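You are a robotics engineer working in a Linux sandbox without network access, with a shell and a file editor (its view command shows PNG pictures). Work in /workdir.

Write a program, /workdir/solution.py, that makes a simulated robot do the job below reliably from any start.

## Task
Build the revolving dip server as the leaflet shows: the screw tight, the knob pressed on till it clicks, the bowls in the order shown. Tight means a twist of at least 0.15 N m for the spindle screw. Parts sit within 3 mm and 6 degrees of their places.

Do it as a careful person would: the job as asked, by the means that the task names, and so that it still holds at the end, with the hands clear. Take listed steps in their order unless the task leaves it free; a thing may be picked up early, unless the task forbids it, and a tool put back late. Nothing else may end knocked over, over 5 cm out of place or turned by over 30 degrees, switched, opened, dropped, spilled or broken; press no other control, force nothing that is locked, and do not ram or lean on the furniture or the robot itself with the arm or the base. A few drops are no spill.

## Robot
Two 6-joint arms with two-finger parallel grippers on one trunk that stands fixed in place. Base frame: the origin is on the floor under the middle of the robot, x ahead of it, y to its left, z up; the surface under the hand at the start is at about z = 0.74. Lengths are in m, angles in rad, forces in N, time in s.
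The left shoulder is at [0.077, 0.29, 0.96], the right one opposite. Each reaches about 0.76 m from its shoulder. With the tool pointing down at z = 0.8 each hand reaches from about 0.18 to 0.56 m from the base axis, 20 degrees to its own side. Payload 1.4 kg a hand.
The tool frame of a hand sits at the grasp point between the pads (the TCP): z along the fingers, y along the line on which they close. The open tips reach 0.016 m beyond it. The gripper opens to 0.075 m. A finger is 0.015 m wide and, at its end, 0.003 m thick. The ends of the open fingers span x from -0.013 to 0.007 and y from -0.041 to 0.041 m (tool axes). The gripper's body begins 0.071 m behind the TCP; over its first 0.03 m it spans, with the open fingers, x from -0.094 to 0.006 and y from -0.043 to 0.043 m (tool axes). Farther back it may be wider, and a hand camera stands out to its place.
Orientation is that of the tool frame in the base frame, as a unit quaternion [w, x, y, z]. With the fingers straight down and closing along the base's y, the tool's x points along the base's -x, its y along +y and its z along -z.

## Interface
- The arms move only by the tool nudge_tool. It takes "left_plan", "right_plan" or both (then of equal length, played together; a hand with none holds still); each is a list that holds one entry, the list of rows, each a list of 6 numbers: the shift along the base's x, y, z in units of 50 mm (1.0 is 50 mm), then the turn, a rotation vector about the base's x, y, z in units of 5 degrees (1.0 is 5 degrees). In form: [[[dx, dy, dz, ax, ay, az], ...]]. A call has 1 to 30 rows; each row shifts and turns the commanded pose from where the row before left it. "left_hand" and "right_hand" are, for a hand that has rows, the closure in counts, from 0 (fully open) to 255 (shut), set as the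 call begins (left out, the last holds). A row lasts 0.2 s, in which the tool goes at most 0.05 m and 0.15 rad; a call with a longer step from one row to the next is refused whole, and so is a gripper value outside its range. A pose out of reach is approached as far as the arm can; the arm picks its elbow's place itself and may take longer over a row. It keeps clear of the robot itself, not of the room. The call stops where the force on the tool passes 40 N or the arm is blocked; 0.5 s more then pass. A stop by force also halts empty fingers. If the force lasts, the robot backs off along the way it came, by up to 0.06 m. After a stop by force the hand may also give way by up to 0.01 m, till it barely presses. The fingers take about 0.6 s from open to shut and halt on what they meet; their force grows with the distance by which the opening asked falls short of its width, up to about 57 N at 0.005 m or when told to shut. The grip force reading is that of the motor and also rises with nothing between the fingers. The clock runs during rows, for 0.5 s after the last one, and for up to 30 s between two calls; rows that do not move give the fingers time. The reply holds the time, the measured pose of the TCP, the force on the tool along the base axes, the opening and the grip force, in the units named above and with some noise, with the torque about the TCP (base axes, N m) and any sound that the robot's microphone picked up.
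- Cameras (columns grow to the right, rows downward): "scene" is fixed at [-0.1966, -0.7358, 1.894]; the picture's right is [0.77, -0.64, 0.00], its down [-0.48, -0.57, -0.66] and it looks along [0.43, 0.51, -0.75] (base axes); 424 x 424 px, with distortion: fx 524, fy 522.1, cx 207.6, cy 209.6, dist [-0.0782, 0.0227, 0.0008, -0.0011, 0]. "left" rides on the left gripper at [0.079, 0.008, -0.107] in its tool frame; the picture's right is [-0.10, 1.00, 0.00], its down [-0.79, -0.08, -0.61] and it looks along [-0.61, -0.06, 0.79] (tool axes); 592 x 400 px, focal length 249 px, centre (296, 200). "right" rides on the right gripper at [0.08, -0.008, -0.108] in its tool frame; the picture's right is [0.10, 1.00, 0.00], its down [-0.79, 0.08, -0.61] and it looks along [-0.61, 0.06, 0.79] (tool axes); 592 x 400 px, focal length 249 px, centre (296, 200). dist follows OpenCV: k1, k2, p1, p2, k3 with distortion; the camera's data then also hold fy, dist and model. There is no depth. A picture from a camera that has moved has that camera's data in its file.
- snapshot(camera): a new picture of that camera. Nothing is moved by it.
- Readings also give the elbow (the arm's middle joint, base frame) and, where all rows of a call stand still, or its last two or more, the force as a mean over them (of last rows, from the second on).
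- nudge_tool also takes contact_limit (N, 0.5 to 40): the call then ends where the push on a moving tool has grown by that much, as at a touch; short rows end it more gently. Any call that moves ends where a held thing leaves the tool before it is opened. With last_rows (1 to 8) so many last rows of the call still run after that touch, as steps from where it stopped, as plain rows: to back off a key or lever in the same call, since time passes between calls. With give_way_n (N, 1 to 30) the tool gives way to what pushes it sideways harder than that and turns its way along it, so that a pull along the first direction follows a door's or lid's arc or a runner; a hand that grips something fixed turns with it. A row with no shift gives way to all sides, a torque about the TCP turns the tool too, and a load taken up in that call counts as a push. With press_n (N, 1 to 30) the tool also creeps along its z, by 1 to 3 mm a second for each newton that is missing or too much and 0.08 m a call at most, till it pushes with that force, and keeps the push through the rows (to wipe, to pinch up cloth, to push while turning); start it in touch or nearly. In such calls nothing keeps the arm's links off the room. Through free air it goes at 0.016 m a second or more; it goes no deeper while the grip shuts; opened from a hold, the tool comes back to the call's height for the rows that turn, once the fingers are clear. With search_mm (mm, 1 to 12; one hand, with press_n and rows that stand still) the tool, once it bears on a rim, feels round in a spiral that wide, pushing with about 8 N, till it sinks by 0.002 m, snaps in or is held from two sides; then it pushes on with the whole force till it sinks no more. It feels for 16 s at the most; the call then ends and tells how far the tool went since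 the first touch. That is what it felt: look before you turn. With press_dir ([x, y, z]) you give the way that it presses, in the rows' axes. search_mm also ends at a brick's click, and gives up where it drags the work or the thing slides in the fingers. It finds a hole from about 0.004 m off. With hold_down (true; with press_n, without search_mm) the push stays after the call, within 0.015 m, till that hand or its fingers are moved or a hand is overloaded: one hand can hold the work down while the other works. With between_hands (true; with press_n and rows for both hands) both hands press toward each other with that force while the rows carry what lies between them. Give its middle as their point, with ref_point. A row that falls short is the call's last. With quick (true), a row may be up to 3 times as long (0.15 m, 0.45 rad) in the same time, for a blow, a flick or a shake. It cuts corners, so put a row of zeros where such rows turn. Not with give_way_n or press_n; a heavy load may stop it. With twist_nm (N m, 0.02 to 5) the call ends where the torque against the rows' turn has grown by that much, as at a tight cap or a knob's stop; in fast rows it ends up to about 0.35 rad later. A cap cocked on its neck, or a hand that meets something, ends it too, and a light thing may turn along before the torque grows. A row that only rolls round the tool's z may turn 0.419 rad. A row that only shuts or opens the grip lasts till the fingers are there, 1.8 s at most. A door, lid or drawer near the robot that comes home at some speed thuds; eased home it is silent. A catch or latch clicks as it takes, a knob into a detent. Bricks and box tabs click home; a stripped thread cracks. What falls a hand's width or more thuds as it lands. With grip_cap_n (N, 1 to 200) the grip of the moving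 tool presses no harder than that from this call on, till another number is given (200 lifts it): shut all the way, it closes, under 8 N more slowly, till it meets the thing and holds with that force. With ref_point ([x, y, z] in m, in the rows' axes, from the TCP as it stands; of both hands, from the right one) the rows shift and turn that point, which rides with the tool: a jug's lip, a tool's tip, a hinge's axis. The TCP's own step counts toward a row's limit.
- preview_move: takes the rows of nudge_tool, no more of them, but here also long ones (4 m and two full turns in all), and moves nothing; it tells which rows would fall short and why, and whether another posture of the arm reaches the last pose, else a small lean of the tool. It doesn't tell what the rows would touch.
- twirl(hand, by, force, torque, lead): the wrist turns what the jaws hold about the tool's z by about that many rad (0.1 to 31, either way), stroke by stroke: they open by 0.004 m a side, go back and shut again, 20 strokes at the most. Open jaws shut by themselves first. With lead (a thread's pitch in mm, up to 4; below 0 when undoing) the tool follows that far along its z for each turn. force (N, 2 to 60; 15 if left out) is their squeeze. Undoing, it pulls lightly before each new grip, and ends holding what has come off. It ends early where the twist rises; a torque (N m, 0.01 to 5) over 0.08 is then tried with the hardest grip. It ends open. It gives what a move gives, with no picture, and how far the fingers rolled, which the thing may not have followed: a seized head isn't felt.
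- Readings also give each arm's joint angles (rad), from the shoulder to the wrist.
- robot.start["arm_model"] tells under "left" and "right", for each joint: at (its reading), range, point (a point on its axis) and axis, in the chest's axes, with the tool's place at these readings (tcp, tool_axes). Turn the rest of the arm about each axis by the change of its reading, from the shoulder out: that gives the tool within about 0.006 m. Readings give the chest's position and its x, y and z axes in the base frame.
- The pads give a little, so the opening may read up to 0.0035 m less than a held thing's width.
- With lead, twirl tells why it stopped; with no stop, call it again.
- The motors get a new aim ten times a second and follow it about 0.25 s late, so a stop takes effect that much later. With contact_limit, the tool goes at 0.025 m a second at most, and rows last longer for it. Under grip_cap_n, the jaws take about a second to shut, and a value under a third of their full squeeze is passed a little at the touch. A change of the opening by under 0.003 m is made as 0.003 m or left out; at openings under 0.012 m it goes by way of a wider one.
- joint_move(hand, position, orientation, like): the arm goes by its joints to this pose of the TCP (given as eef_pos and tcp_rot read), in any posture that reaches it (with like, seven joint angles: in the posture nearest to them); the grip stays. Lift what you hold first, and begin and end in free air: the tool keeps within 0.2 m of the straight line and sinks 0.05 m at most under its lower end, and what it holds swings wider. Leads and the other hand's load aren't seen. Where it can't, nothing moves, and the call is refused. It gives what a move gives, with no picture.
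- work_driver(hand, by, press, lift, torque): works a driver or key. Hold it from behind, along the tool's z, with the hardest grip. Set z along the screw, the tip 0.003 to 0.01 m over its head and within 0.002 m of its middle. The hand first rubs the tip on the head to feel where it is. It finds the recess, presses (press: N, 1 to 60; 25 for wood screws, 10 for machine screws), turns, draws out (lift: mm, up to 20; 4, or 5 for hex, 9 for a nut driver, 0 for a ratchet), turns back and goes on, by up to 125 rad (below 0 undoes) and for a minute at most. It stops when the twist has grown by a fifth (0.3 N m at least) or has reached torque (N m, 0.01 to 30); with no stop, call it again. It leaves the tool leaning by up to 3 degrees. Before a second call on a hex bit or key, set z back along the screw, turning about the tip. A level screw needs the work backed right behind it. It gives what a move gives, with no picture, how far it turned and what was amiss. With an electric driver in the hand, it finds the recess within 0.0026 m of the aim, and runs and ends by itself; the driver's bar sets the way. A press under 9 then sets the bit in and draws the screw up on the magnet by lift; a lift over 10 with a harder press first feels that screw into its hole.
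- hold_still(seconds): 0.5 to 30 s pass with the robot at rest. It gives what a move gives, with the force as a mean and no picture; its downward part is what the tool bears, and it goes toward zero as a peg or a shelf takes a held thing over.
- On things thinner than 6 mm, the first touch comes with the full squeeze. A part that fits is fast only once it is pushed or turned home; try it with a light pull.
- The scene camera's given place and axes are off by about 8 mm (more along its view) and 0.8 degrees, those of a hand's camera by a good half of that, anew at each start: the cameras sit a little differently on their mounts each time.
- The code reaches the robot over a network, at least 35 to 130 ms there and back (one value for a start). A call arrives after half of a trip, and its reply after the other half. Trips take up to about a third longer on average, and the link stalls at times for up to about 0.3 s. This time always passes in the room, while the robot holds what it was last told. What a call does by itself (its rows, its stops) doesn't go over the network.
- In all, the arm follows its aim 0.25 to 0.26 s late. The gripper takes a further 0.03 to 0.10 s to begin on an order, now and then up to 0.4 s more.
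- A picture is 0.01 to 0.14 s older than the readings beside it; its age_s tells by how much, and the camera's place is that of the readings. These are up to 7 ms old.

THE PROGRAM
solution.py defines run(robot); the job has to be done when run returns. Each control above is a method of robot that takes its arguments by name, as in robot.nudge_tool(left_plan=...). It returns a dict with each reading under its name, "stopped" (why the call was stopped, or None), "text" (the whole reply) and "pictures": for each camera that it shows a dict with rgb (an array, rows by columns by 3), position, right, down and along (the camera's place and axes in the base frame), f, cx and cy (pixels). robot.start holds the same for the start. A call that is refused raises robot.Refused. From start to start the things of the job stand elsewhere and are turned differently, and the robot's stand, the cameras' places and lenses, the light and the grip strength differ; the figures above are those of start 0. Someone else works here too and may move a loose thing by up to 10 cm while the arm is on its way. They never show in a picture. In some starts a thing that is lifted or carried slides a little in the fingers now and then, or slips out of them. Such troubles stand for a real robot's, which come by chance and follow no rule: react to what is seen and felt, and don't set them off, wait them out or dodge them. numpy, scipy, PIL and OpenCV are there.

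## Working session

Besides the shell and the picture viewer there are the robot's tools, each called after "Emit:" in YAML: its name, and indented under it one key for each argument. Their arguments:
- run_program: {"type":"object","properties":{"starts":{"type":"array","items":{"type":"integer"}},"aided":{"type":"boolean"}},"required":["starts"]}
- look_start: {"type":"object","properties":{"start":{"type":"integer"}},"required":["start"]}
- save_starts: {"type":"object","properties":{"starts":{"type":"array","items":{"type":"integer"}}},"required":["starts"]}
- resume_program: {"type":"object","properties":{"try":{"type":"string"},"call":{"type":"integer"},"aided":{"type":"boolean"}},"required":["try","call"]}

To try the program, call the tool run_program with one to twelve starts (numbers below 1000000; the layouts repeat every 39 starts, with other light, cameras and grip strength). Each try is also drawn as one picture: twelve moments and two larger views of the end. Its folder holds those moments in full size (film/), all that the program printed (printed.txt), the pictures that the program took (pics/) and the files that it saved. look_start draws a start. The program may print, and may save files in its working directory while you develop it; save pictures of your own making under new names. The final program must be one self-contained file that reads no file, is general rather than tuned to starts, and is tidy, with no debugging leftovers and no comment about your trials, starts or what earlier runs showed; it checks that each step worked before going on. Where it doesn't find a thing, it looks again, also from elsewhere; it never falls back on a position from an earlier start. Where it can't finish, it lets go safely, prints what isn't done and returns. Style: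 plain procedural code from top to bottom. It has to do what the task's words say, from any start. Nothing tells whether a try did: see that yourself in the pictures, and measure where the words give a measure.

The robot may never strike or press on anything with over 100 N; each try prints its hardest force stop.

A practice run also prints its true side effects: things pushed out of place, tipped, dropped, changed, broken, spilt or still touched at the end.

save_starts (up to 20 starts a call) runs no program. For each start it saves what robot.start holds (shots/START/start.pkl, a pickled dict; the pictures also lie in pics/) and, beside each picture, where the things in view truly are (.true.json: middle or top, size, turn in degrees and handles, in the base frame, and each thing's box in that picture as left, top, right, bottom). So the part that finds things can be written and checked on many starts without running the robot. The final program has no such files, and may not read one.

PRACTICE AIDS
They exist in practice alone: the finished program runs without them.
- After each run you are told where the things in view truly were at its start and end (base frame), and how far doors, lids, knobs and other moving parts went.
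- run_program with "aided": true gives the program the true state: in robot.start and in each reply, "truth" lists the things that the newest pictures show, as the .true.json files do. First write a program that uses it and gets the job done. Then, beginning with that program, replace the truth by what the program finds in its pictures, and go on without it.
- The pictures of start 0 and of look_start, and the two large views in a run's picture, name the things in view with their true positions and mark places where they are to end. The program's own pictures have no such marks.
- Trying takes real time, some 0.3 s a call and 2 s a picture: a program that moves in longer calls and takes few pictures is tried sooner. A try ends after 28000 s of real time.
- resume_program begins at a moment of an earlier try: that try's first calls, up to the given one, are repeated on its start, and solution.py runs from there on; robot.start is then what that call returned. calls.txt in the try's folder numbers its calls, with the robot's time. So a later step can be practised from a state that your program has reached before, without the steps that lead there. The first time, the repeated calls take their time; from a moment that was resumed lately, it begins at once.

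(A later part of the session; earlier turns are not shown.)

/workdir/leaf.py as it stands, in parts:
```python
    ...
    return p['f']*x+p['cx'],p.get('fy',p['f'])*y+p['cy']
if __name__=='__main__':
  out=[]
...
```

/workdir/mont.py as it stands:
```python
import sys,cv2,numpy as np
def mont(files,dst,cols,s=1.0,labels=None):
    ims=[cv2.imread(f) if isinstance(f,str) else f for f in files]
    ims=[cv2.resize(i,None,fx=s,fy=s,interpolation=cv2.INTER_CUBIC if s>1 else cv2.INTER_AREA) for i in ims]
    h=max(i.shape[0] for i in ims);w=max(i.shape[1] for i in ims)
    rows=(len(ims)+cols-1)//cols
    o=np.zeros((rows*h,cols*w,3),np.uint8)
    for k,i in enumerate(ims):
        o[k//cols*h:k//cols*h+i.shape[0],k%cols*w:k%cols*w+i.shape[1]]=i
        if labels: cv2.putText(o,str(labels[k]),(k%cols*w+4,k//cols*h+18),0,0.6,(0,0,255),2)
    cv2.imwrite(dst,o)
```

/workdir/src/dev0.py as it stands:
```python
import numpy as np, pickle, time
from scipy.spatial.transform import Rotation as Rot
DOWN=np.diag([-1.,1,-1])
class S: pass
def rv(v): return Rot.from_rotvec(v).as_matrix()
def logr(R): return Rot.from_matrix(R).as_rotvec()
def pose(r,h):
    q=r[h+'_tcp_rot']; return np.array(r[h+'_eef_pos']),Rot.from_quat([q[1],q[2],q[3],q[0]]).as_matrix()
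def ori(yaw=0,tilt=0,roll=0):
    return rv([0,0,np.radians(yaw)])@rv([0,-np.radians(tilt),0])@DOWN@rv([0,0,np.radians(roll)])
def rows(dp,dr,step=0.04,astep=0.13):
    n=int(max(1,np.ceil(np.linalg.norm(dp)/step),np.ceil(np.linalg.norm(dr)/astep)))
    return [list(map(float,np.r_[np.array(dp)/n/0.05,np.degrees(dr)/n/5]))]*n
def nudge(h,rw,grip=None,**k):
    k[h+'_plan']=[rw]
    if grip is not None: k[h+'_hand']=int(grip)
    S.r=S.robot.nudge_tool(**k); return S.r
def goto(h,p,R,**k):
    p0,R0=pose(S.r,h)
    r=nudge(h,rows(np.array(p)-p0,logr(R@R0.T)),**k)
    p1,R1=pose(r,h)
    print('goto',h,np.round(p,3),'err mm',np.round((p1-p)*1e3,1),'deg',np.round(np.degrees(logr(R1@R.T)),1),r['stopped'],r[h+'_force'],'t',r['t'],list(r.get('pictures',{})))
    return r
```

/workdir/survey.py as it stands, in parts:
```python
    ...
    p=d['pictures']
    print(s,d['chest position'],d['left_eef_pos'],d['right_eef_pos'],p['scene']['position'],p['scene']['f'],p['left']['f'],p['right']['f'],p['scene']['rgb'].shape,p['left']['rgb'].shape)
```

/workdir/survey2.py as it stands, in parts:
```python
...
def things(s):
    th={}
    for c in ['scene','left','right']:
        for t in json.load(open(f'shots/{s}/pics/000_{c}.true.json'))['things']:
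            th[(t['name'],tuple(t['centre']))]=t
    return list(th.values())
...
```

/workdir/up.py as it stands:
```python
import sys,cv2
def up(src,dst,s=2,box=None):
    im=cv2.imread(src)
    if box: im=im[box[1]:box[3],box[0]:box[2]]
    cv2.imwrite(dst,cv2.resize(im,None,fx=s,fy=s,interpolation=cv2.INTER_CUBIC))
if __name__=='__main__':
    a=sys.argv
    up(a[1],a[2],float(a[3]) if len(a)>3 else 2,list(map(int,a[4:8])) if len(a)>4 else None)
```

View /workdir/v/a.png

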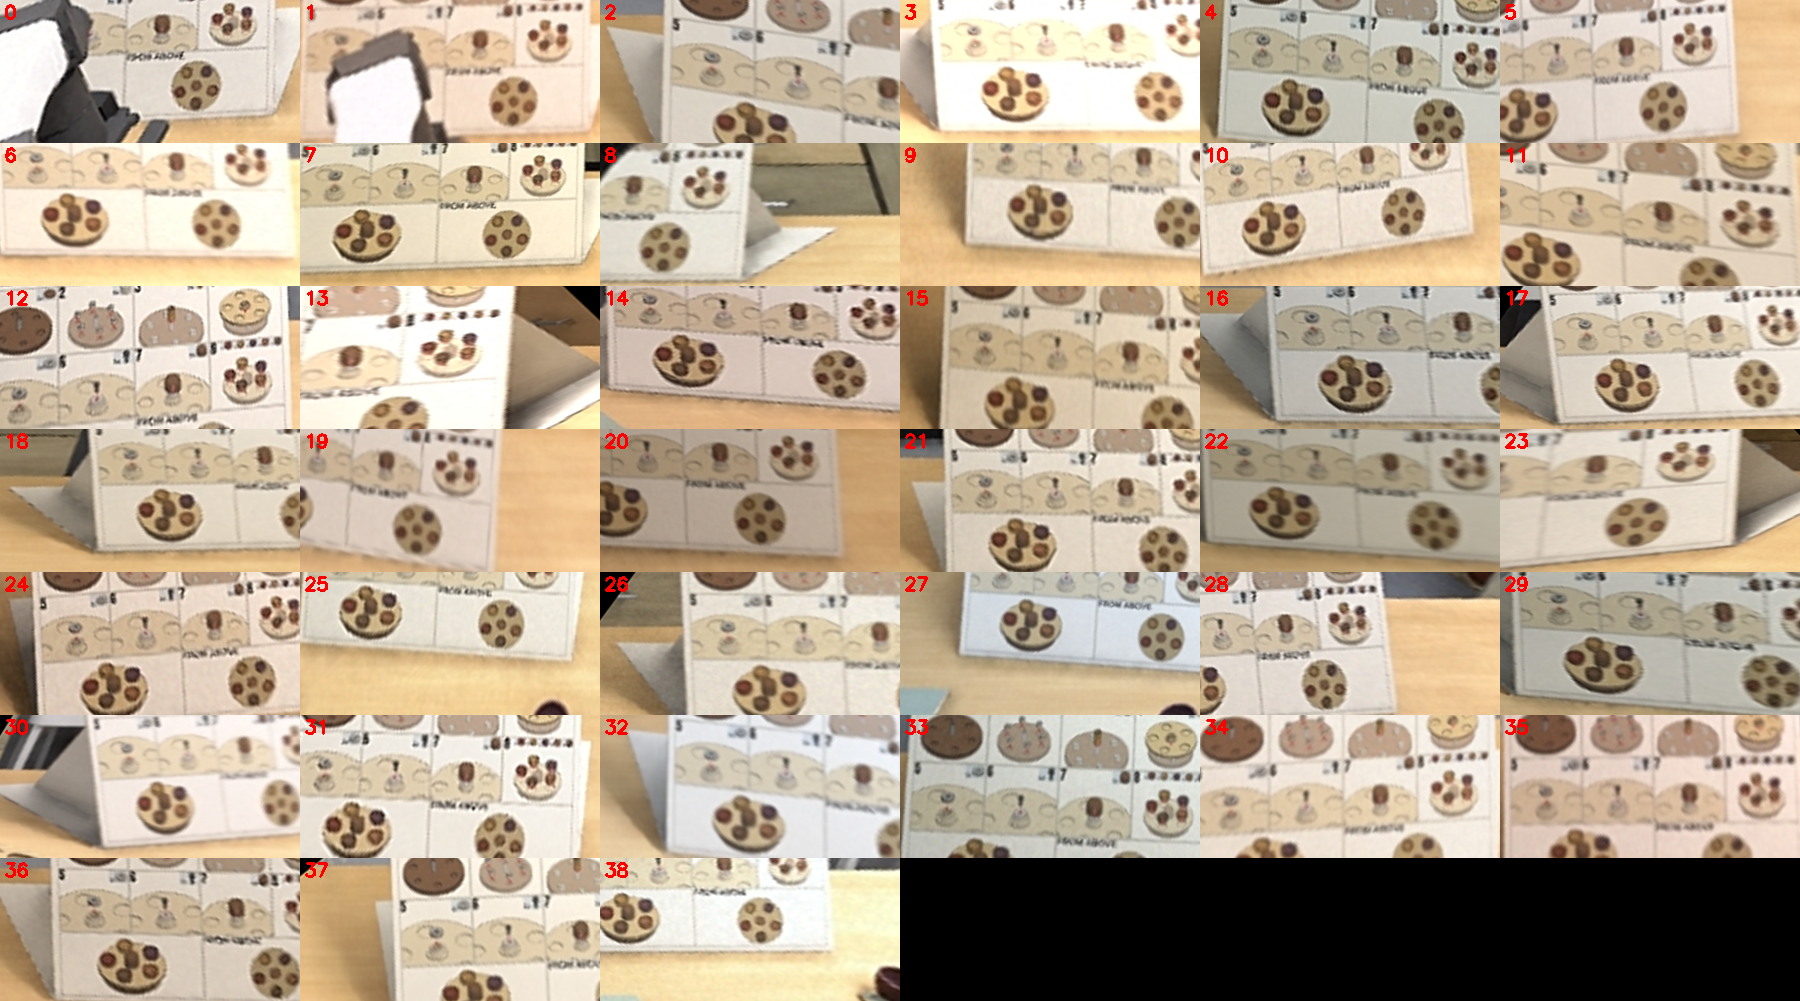

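```bash
cd /workdir
cat >> src/dev0.py <<'E'
def fk(h,q):
    m=S.model[h]; R=np.array(m['tool_axes']).T; p=np.array(m['tcp'])
    for j in (6,5,4,3,1,0):
        a=np.array(m['axis'][j]); a=a/np.linalg.norm(a); c=np.array(m['point'][j]); G=rv(a*(q[j]-m['at'][j]))
        p=c+G@(p-c); R=G@R
    return p+[0,0,.96],R
LOG=[]
def cgo(h,p,R,tag='',step=.04,**k):
    p0,R0=S.cmd[h]
    r=nudge(h,rows(np.array(p)-p0,logr(R@R0.T),step),**k)
    S.cmd[h]=(np.array(p,float),R)
    LOG.append(dict(h=h,tag=tag,cp=np.array(p),cR=R,r={k:v for k,v in r.items() if k not in('pictures',)}))
    return r
def snap(h,tag=''):
    r=S.robot.snapshot(camera=h)
    LOG.append(dict(h=h,tag=tag,pic=r['pictures'][h],truth=r.get('truth'),r={k:v for k,v in S.r.items() if k not in('pictures',)}))
def begin(robot):
    S.robot=robot; S.r=robot.start; S.model=robot.start.get('arm_model'); S.cmd={h:pose(S.r,h) for h in('left','right')}
def end():
    pickle.dump(dict(log=LOG,model=S.model),open('log.pkl','wb'))
E
cat src/dev0.py > solution.py; cat >> solution.py <<'E'
def run(robot):
    begin(robot); g=np.random.default_rng(0)
    cgo('left',[.3,.4,.97],ori())
    h='right'
    for c,R in (([.40,0.0,.88],ori(30)),([.27,-.22,.9],ori(0))):
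        c=np.array(c)
        cgo(h,c,R)
        for ax in range(3):
            for d in list(range(1,13))+list(range(11,-13,-1))+list(range(-11,1)):
                cgo(h,c+np.eye(3)[ax]*d*.0015,R,'ramp%d'%ax)
        for ax in range(3):
            for d in list(range(1,7))+list(range(5,-7,-1))+list(range(-5,1)):
                cgo(h,c,rv(np.eye(3)[ax]*d*.008)@R,'rot%d'%ax)
        for i in range(25):
            cgo(h,c+g.uniform(-.03,.03,3),rv(g.uniform(-.1,.1,3))@R,'rand')
            cgo(h,*S.cmd[h],'hold')
    end()
E
```

```text
(no output)
```

Emit:
run_program:
  starts: [0]

```text
start 0: the program ran to its end; ended at 429 s after 535 calls; force stops 0; side effects: none; picture: runs/005_start0/film.png
truly, at the start (base frame, m): server base middle [0.364, 0.056, 0.772], turned 4.0 degrees; ball glide middle [0.228, 0.426, 0.759], turned 77.0 degrees; ball glide middle [0.268, 0.425, 0.759], turned -164.0 degrees; ball glide middle [0.246, 0.36, 0.759], turned -26.0 degrees; ball glide middle [0.377, 0.235, 0.759], turned -50.0 degrees; ball glide middle [0.331, 0.236, 0.759], turned 145.0 degrees; ball glide middle [0.522, 0.255, 0.759], turned 159.0 degrees; spindle bush middle [0.231, -0.152, 0.772], turned -57.0 degrees; server top middle [0.444, 0.44, 0.765], turned 163.0 degrees; stepped washer middle [0.255, -0.21, 0.759], turned -90.0 degrees; walnut dip bowl middle [0.415, -0.298, 0.764], turned 118.0 degrees; cherry dip bowl middle [0.536, -0.359, 0.764], turned 16.0 degrees; purpleheart dip bowl middle [0.505, -0.155, 0.764], turned -90.0 degrees; oak dip bowl middle [0.423, -0.115, 0.764], turned -136.0 degrees; padauk dip bowl middle [0.505, -0.245, 0.764], turned -90.0 degrees; spindle screw middle [0.329, -0.225, 0.754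], turned -161.0 degrees
truly, at the end (base frame, m): server base middle [0.364, 0.056, 0.772], turned 4.0 degrees; ball glide middle [0.228, 0.426, 0.759], turned 77.0 degrees; ball glide middle [0.268, 0.425, 0.759], turned -164.0 degrees; ball glide middle [0.246, 0.36, 0.759], turned -26.0 degrees; ball glide middle [0.377, 0.235, 0.759], turned -50.0 degrees; ball glide middle [0.331, 0.236, 0.759], turned 145.0 degrees; ball glide middle [0.522, 0.255, 0.759], turned 159.0 degrees; spindle bush middle [0.231, -0.152, 0.772], turned -57.0 degrees; server top middle [0.444, 0.44, 0.765], turned 163.0 degrees; stepped washer middle [0.255, -0.21, 0.759], turned -90.0 degrees; walnut dip bowl middle [0.415, -0.298, 0.764], turned 118.0 degrees; cherry dip bowl middle [0.536, -0.359, 0.764], turned 16.0 degrees; purpleheart dip bowl middle [0.505, -0.155, 0.764], turned -90.0 degrees; oak dip bowl middle [0.423, -0.115, 0.764], turned -136.0 degrees; padauk dip bowl middle [0.505, -0.245, 0.764], turned -90.0 degrees; spindle screw middle [0.329, -0.225, 0.754], turned -161.0 degrees
```

```bash
cd /workdir; ls runs/005_start0; cat > an1.py <<'E'
import pickle,numpy as np,sys
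exec(open('src/dev0.py').read())
D=pickle.load(open('runs/005_start0/log.pkl','rb')); S.model=D['model']; L=D['log']
J=[0,1,3,4,5,6]
def ik(h,p,R,q):
    q=np.array(q,float)
    for it in range(6):
        p0,R0=fk(h,q); e=np.r_[p-p0,logr(R@R0.T)]; Jm=[]
        for j in J:
            q2=q.copy(); q2[j]+=1e-5; p1,R1=fk(h,q2); Jm.append(np.r_[p1-p0,logr(R1@R0.T)]/1e-5)
        q[J]+=np.linalg.solve(np.array(Jm).T,e)
    return q
C=[];Q=[];P=[];CP=[]
for l in L[1:]:
    q=np.array(l['r']['right_joint angles']); C.append(ik('right',l['cp'],l['cR'],q)[J]); Q.append(q[J]); P.append(l['r']['right_eef_pos']); CP.append(l['cp'])
C,Q,P,CP=map(np.array,(C,Q,P,CP))
print('fk vs read',np.std([fk('right',l['r']['right_joint angles'])[0]-l['r']['right_eef_pos'] for l in L[1:]],0))
import cv2
def plot(series,fn,W=1600,H=130):
    o=np.full((H*len(series),W,3),255,np.uint8)
    for k,ss in enumerate(series):
        lo=min(s.min() for s in ss);hi=max(s.max() for s in ss)
        for s,c in zip(ss,[(255,0,0),(0,0,255),(0,160,0)]):
            pts=np.c_[np.arange(len(s))*(W-1)/len(s),k*H+H-5-(s-lo)/(hi-lo+1e-9)*(H-10)].astype(np.int32); cv2.polylines(o,[pts],0,c,1)
        cv2.putText(o,'%.4f..%.4f'%(lo,hi),(2,k*H+12),0,.45,(0,0,0))
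    cv2.imwrite(fn,o)
n=267
plot([(C[:n,j],Q[:n,j]) for j in range(6)]+[(CP[:n,j],P[:n,j]) for j in range(3)],'v/a.png')
np.set_printoptions(precision=1,suppress=True,linewidth=150)
print('cmd-q mrad range',(C-Q)[:n].min(0)*1e3,(C-Q)[:n].max(0)*1e3,(C-Q)[n:].min(0)*1e3,(C-Q)[n:].max(0)*1e3)
for i in range(217,237): print(L[i+1]['tag'],(C[i]-C[i-1])*1e3,(C[i]-Q[i])*1e3)
E
python3 an1.py
```

```text
calls.txt
film
film.png
log.pkl
pics
printed.txt
solution.py
fk vs read [0.00025514 0.00023774 0.0002474 ]
cmd-q mrad range [    -56.4 -184489.8 -228832.4 -196830.5     -10.6    -158. ] [     6.6 111331.6 381582.7 117635.2     86.      12. ] [-129.1  170.7 -228.7   92.1    1.7 -230.8] [ -66.6  216.  -166.1  173.3   51.2 -161.5]
rand [ -11.9  272.5 -401.3  237.3   38.7  -92.5] [  -4.6  150.8 -247.   269.4   17.6  -27.6]
hold [-0.  0. -0.  0.  0. -0.] [  -4.6  150.8 -238.   269.4   19.6  -27.6]
rand [ -18.8 -160.8  181.8 -139.8 -145.7  161.9] [ -0.4  48.  -89.3 111.6  -0.2 -12.8]
hold [ 0.  0. -0.  0.  0.  0.] [ -0.4  49.  -96.3 110.6  -0.2 -12.8]
rand [ -36.5  -93.9  179.7   21.5  116.2 -144.5] [ -24.9  -31.9  118.5  145.1   84.  -116.3]
hold [ -0.  -12.2  24.9 -12.8  -0.   -0. ] [ -24.9  -46.1  143.4  131.3   86.  -116.3]
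rand [  90.4   31.3   71.8 -125.    25.2   70.1] [ -21.5   81.2 -168.8  163.3   83.2 -106.2]
hold [ 0.  0. -0.  0.  0.  0.] [ -23.5   74.2 -167.8  170.3   83.2 -106.2]
rand [ -73.4  -52.  -147.3   96.5 -133.7  -74. ] [ -23.9  121.2 -246.   222.8   71.5 -127.2]
hold [ 0. -0.  0. -0.  0.  0.] [ -23.9  120.2 -248.   224.8   73.5 -127.2]
rand [   9.7   -4.2  211.4 -203.5   61.7   76.9] [ -21.2  110.  -219.7  213.3   77.3 -117.3]
hold [ 0.  0. -0.  0.  0.  0.] [ -21.2  109.  -219.7  213.3   77.3 -117.3]
rand [  76.9  274.  -707.2  487.2   48.3   74.3] [ -22.3  206.  -349.8  368.5   70.6 -111. ]
hold [-0.   3.3 -6.7  3.4  0.  -0. ] [ -26.3  204.3 -363.5  418.9   71.6 -111. ]
rand [ -66.1 -415.5  898.8 -604.3  -38.6 -125.2] [ -26.3   64.7 -146.7  160.6   72.  -122.2]
hold [-0.  0. -0.  0.  0.  0.] [ -26.3   59.7 -141.7  165.6   72.  -122.2]
rand [   80.    507.4 -1048.7   722.2    10.2   191. ] [ -24.3  397.1 -750.4  482.7   66.2 -108.3]
hold [      0.   110935.5 -228089.   117153.5       0.        0. ] [    -24.3  111331.6 -228832.4  117635.2      66.2    -108.3]
rand [    -81.9 -111532.2  229282.4 -117919.6       8.5     -79.5] [ -28.2   81.4 -145.   167.6   64.7 -120.7]
hold [-0. -0.  0. -0. -0.  0.] [ -29.2   80.4 -151.   167.6   64.7 -120.7]
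```

View /workdir/v/a.png

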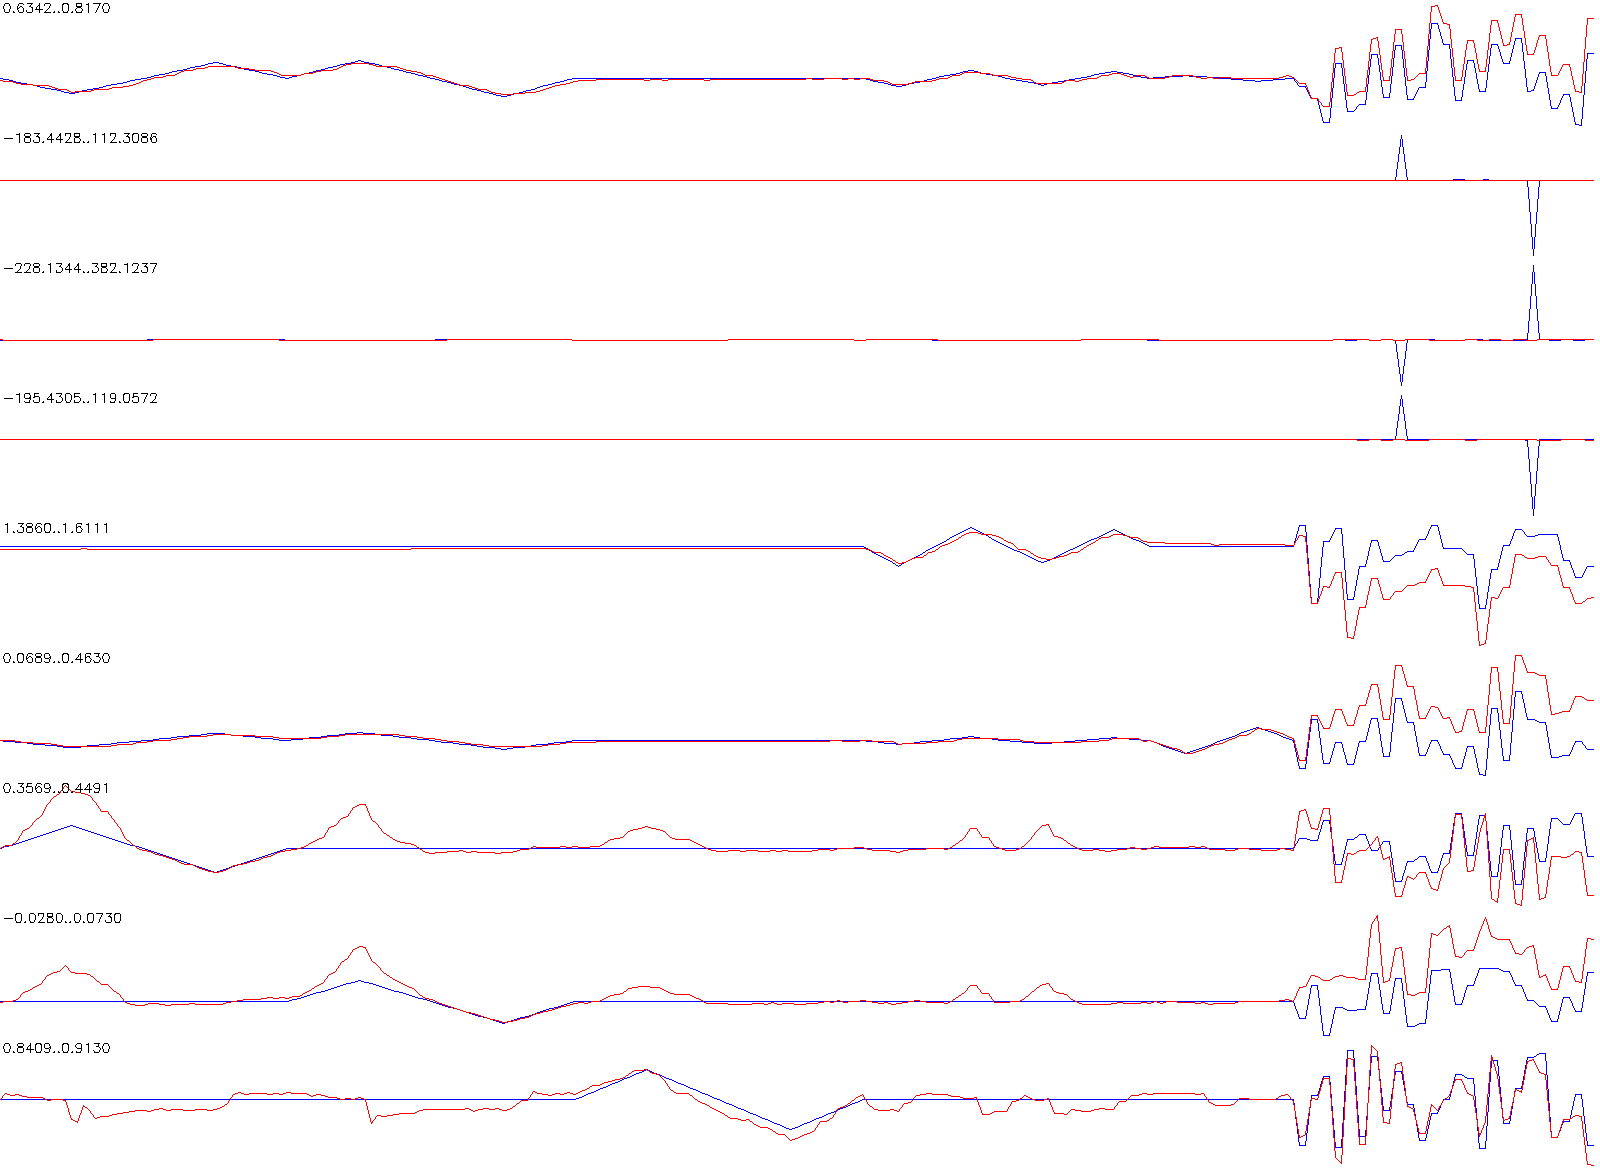

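```bash
cd /workdir; cat > an2.py <<'E'
import pickle,numpy as np,sys
exec(open('src/dev0.py').read())
D=pickle.load(open('runs/005_start0/log.pkl','rb')); S.model=D['model']; L=D['log']
np.set_printoptions(precision=1,suppress=True,linewidth=170)
for i in list(range(1,30,2))+list(range(217,226))+list(range(268,300,2)):
    l=L[i]; p,R=pose(l['r'],'right')
    extra=[x for x in l['r']['text'].split('\n') if not x.startswith(('left_','right_','t:','chest','right joints'))]
    print(i,l['tag'],l['cp']*1e3,(p-l['cp'])*1e3,np.degrees(logr(R@l['cR'].T)),l['r']['right_joint angles'][1:5],l['r']['right_force'],l['r']['t'],extra)
E
python3 an2.py
```

```text
1  [400.   0. 880.] [ 0.5 -0.9  0. ] [ 0.4 -0.2 -0.5] [1.007, 0.0, 0.726, 1.4] [-5.8, -5.4, -1.6] 3.6 []
3 ramp0 [403.   0. 880.] [-0.6  0.5  2.9] [ 0.7 -0.3 -0.3] [1.021, 0.0, 0.688, 1.422] [-3.4, -3.1, -0.4] 5.2 []
5 ramp0 [406.   0. 880.] [8.  7.7 2.1] [ 2.1 -2.  -0.2] [1.058, 0.0, 0.613, 1.419] [-5.3, -4.4, -2.0] 6.7 []
7 ramp0 [409.   0. 880.] [13.  12.9  1.5] [ 3.3 -3.4 -0.1] [1.079, 0.0, 0.572, 1.407] [-5.6, -4.0, -2.6] 8.3 []
9 ramp0 [412.   0. 880.] [21.8 21.9 -0.6] [ 5.1 -5.6 -0. ] [1.11, 0.0, 0.518, 1.382] [-7.5, -4.8, -3.4] 9.8 []
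11 ramp0 [415.   0. 880.] [27.7 25.3  0.2] [ 6.3 -7.1  0. ] [1.126, 0.0, 0.482, 1.368] [-5.0, -4.4, -3.1] 11.4 []
13 ramp0 [418.   0. 880.] [ 26.4  24.2 -11.8] [ 5.7 -6.6 -0.1] [1.157, 0.0, 0.471, 1.363] [2.3, 2.9, -3.1] 12.9 []
15 ramp0 [415.   0. 880.] [27.7 23.9 -3.2] [ 5.8 -6.7 -0.1] [1.138, 0.0, 0.473, 1.375] [-6.8, -5.1, -2.4] 14.6 []
17 ramp0 [412.   0. 880.] [ 23.7  19.1 -11.4] [ 4.4 -4.9  0.1] [1.141, 0.0, 0.501, 1.386] [1.8, 1.7, -1.1] 16.1 []
19 ramp0 [409.   0. 880.] [ 19.9  14.4 -10.1] [ 3.3 -3.6  0. ] [1.124, 0.0, 0.532, 1.4] [3.8, 3.4, -1.2] 17.7 []
21 ramp0 [406.   0. 880.] [10.2  6.  -8.2] [ 1.5 -1.5  0. ] [1.091, 0.0, 0.595, 1.419] [3.6, 3.0, -1.1] 19.2 []
23 ramp0 [403.   0. 880.] [ 1.4 -2.6 -7. ] [-0.2  0.8  0. ] [1.056, 0.0, 0.665, 1.433] [4.1, 3.3, 0.8] 20.8 []
25 ramp0 [400.   0. 880.] [-0.9 -2.8 -6.3] [-0.5  1.   0.1] [1.037, 0.0, 0.7, 1.424] [4.3, 2.5, 1.0] 22.3 []
27 ramp0 [397.   0. 880.] [-1.  -1.5 -6. ] [-0.5  1.   0. ] [1.025, 0.0, 0.724, 1.414] [2.9, 2.5, 0.2] 23.9 []
29 ramp0 [394.   0. 880.] [-0.8 -3.2 -6.1] [-0.5  1.   0. ] [1.0, 0.0, 0.768, 1.393] [3.3, 2.9, 0.5] 25.4 []
217 rot2 [400.   0. 880.] [-0.9  0.1 -1.2] [-0.3  0.2 -0.3] [1.028, 0.0, 0.695, 1.424] [2.0, 1.2, 0.8] 172.7 []
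218 rand [408.2 -13.8 852.5] [20.4 25.6  5. ] [ 7.2 -6.9 -1.4] [1.145, 0.0, 0.543, 1.389] [-8.5, -6.5, -2.0] 173.7 ['right hand out of reach, approached as far as the arm can: row 2 (row 2: joint 4 at its end (1 is at the shoulder); short by 0.007 m and 0.035 rad)']
219 hold [408.2 -13.8 852.5] [21.8 26.9  6.8] [ 7.6 -7.4 -1.3] [1.145, 0.0, 0.534, 1.389] [-7.3, -5.8, -2.1] 174.5 []
220 rand [406.4  13.8 882.6] [ 9.5  8.7 -1.6] [ 2.4 -3.  -0.8] [1.087, 0.0, 0.567, 1.407] [5.0, 4.0, -0.1] 175.5 []
221 hold [406.4  13.8 882.6] [ 8.7  7.4 -2.2] [ 2.1 -2.7 -0.8] [1.086, 0.0, 0.574, 1.408] [3.7, 3.1, -0.6] 176.2 []
222 rand [421.4 -28.  893.8] [10.  46.2 -1.1] [11.7 -7.3 -5.3] [1.073, 0.0, 0.539, 1.395] [-0.3, -0.2, -1.6] 177.0 ['right hand out of reach, approached as far as the arm can: row 1 (row 1: joint 4 at its end (1 is at the shoulder); short by 0.006 m and 0.017 rad)']
223 hold [421.4 -28.  893.8] [ 9.9 46.2 -1.2] [11.7 -7.2 -5.3] [1.075, 0.0, 0.539, 1.396] [-3.7, -2.2, -2.4] 177.8 []
224 rand [388.   -4.6 851.7] [-13.9  25.5  -6.5] [ 6.2 -0.2 -5. ] [0.979, 0.0, 0.923, 1.239] [5.6, 4.6, 0.6] 178.8 []
225 hold [388.   -4.6 851.7] [-13.8  26.8  -9.8] [ 6.3 -0.2 -4.9] [0.986, 0.0, 0.922, 1.232] [6.7, 4.8, -0.2] 179.6 []
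268  [ 270. -220.  900.] [-26.1  30.   -3.2] [ 5.2 -6.4 -4.9] [-0.159, 0.0, 2.297, 0.862] [0.2, 1.2, -1.3] 218.3 []
270 ramp0 [ 273. -220.  900.] [-28.6  29.1  -3.6] [ 5.2 -6.3 -5.2] [-0.157, 0.0, 2.299, 0.86] [-1.3, -0.4, -0.5] 220.1 []
272 ramp0 [ 276. -220.  900.] [-30.7  27.4  -4.6] [ 5.  -6.2 -5.3] [-0.15, 0.0, 2.297, 0.86] [-2.5, 0.7, -1.1] 221.6 []
274 ramp0 [ 279. -220.  900.] [-31.5  27.2  -5.4] [ 4.9 -6.  -5.3] [-0.138, 0.0, 2.29, 0.859] [-1.4, -0.2, 0.3] 223.2 []
276 ramp0 [ 282. -220.  900.] [-30.4  28.2  -4.6] [ 4.9 -6.1 -5.2] [-0.122, 0.0, 2.274, 0.859] [-2.5, -0.2, -1.1] 224.7 []
278 ramp0 [ 285. -220.  900.] [-31.   28.3  -4.1] [ 5.  -6.3 -5.3] [-0.117, 0.0, 2.267, 0.857] [-0.5, 0.3, -0.3] 226.3 []
280 ramp0 [ 288. -220.  900.] [-31.   27.6  -4.6] [ 4.8 -6.1 -5.3] [-0.105, 0.0, 2.257, 0.857] [-2.0, 0.4, 0.3] 227.8 []
282 ramp0 [ 285. -220.  900.] [-28.7  27.4  -5.2] [ 4.8 -6.1 -5.3] [-0.106, 0.0, 2.26, 0.855] [2.1, 1.1, 0.4] 229.6 []
284 ramp0 [ 282. -220.  900.] [-27.6  27.5  -5.1] [ 4.8 -6.1 -5.2] [-0.113, 0.0, 2.267, 0.855] [1.6, 0.6, 0.7] 231.1 []
286 ramp0 [ 279. -220.  900.] [-26.5  27.   -4.7] [ 4.9 -6.2 -5.2] [-0.124, 0.0, 2.274, 0.857] [1.6, 0.6, 0.1] 232.6 []
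288 ramp0 [ 276. -220.  900.] [-26.3  27.2  -3.7] [ 5.1 -6.4 -5.1] [-0.138, 0.0, 2.283, 0.859] [1.0, 0.1, -0.7] 234.2 []
290 ramp0 [ 273. -220.  900.] [-26.1  26.6  -3.9] [ 5.  -6.3 -5. ] [-0.148, 0.0, 2.293, 0.859] [1.8, 0.7, 0.2] 235.7 []
292 ramp0 [ 270. -220.  900.] [-25.2  26.9  -3.9] [ 5.1 -6.4 -5.1] [-0.159, 0.0, 2.3, 0.86] [2.5, 0.2, 0.5] 237.3 []
294 ramp0 [ 267. -220.  900.] [-24.9  28.3  -3.6] [ 5.2 -6.4 -5.1] [-0.168, 0.0, 2.307, 0.86] [0.8, 0.8, 0.0] 238.8 []
296 ramp0 [ 264. -220.  900.] [-26.4  27.2  -4.8] [ 5.2 -6.3 -5.1] [-0.183, 0.0, 2.323, 0.862] [1.1, 0.7, -0.4] 240.4 []
298 ramp0 [ 261. -220.  900.] [-24.6  27.9  -4.3] [ 5.3 -6.4 -5.1] [-0.19, 0.0, 2.327, 0.862] [2.4, 0.6, 0.5] 241.9 []
```

```bash
cd /workdir; cat > an1.py <<'E'
import pickle,numpy as np,sys,cv2
exec(open('src/dev0.py').read())
J=[0,1,3,4,5,6]
def ik(h,p,R,q):
    q=np.array(q,float)
    for it in range(4):
        p0,R0=fk(h,q); e=np.r_[p-p0,logr(R@R0.T)]; Jm=[]
        for j in J:
            q2=q.copy(); q2[j]+=1e-5; p1,R1=fk(h,q2); Jm.append(np.r_[p1-p0,logr(R1@R0.T)]/1e-5)
        q[J]+=np.linalg.solve(np.array(Jm).T,e)
    return q
def plot(series,fn,W=1500,H=120):
    o=np.full((H*len(series),W,3),255,np.uint8)
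    for k,ss in enumerate(series):
        lo=min(s.min() for s in ss);hi=max(s.max() for s in ss)
        for s,c in zip(ss,[(255,0,0),(0,0,255),(0,160,0)]):
            pts=np.c_[np.arange(len(s))*(W-1)/len(s),k*H+H-5-(s-lo)/(hi-lo+1e-9)*(H-10)].astype(np.int32); cv2.polylines(o,[pts],0,c,1)
        cv2.putText(o,'%.4f..%.4f'%(lo,hi),(2,k*H+12),0,.45,(0,0,0))
    cv2.imwrite(fn,o)
if __name__=='__main__':
  D=pickle.load(open('runs/005_start0/log.pkl','rb')); S.model=D['model']; L=D['log'][268:]
  dp=np.mean([pose(l['r'],'right')[0]-l['cp'] for l in L[:210]],0); dr=np.mean([logr(l['cR'].T@pose(l['r'],'right')[1]) for l in L[:210]],0)
  C=[];Q=[]
  for l in L:
    q=np.array(l['r']['right_joint angles']); C.append(ik('right',l['cp']+dp,l['cR']@rv(dr),q)[J]); Q.append(q[J])
  C,Q=map(np.array,(C,Q))
  n=216
  plot([x for j in range(6) for x in [(C[:n,j],Q[:n,j])]]+[((C-Q)[:,j],) for j in range(6)],'v/a.png')
  np.set_printoptions(precision=1,suppress=True,linewidth=150)
  for i in range(217,237): print(L[i]['tag'],(C[i]-C[i-1])*1e3,(C[i]-Q[i])*1e3)
E
python3 an1.py
```

```text
rand [  16.4 -138.   210.8 -125.7  -13.3  -22.2] [ -2.7   8.6   5.5 -15.2  -6.7 -15.5]
hold [ 0. -0.  0.  0.  0.  0.] [ -4.7   8.6   5.5 -15.2  -6.7 -13.5]
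rand [ -82.3  185.1 -347.7  225.    96.5  -41. ] [  8.9  16.7 -12.2   5.8  10.7  10.5]
hold [0. 0. 0. 0. 0. 0.] [  8.9  16.7 -12.2   5.8  10.7  10.5]
rand [221.7 -33.   51.3 -50.4 -16.2 137.3] [12.6 -3.3  4.1 -3.6  1.5 14.8]
hold [0. 0. 0. 0. 0. 0.] [12.6 -3.3  4.1 -3.6  1.5 14.8]
rand [-249.9   16.   111.7 -173.5 -150.4  -90.8] [-0.3 13.7  1.8 -2.1 -3.9  4. ]
hold [ 0.  0.  0. -0.  0.  0.] [ 1.7 13.7  1.8 -2.1 -3.9  4. ]
rand [  53.7  123.8 -187.9  183.7  -43.   -60.1] [ 4.4 15.5 -8.1  5.6 -9.9 -3.1]
hold [0. 0. 0. 0. 0. 0.] [ 4.4 15.5 -8.1  5.6 -9.9 -3.1]
rand [ -90.6  -34.2  155.6 -140.3   72.6   18.4] [-2.2  6.3 -4.5 -0.7  2.7  8.3]
hold [-0.  0. -0.  0. -0.  0.] [-2.2  6.3 -4.5 -0.7  4.7  8.3]
rand [ 252.9 -163.4   25.    42.8   87.   171.2] [18.7  2.9  5.5  4.1 11.6 15.4]
hold [ 0. -0.  0.  0.  0.  0.] [16.7  2.9  5.5  4.1 11.6 15.4]
rand [-212.3 -110.8  -23.6  104.9  -37.8 -259.1] [  0.5  -9.9 -10.   12.9  -5.2   0.3]
hold [-0.  0.  0. -0.  0.  0.] [  0.5  -7.9 -10.   12.9  -5.2  -1.7]
rand [  89.1  329.8 -111.1  -69.7   54.5  201.1] [ 5.6  0.9 -7.1 13.3  3.3  9.4]
hold [-0. -0.  0. -0. -0. -0.] [ 3.6 -3.1 -5.1 13.3  3.3  7.4]
rand [  76.6 -140.6  -32.6  154.1   29.9  -37.4] [  3.2 -12.7  -6.7  13.4   2.2  -5. ]
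hold [0. 0. 0. 0. 0. 0.] [  2.2 -12.7  -6.7  15.4   2.2  -5. ]
```

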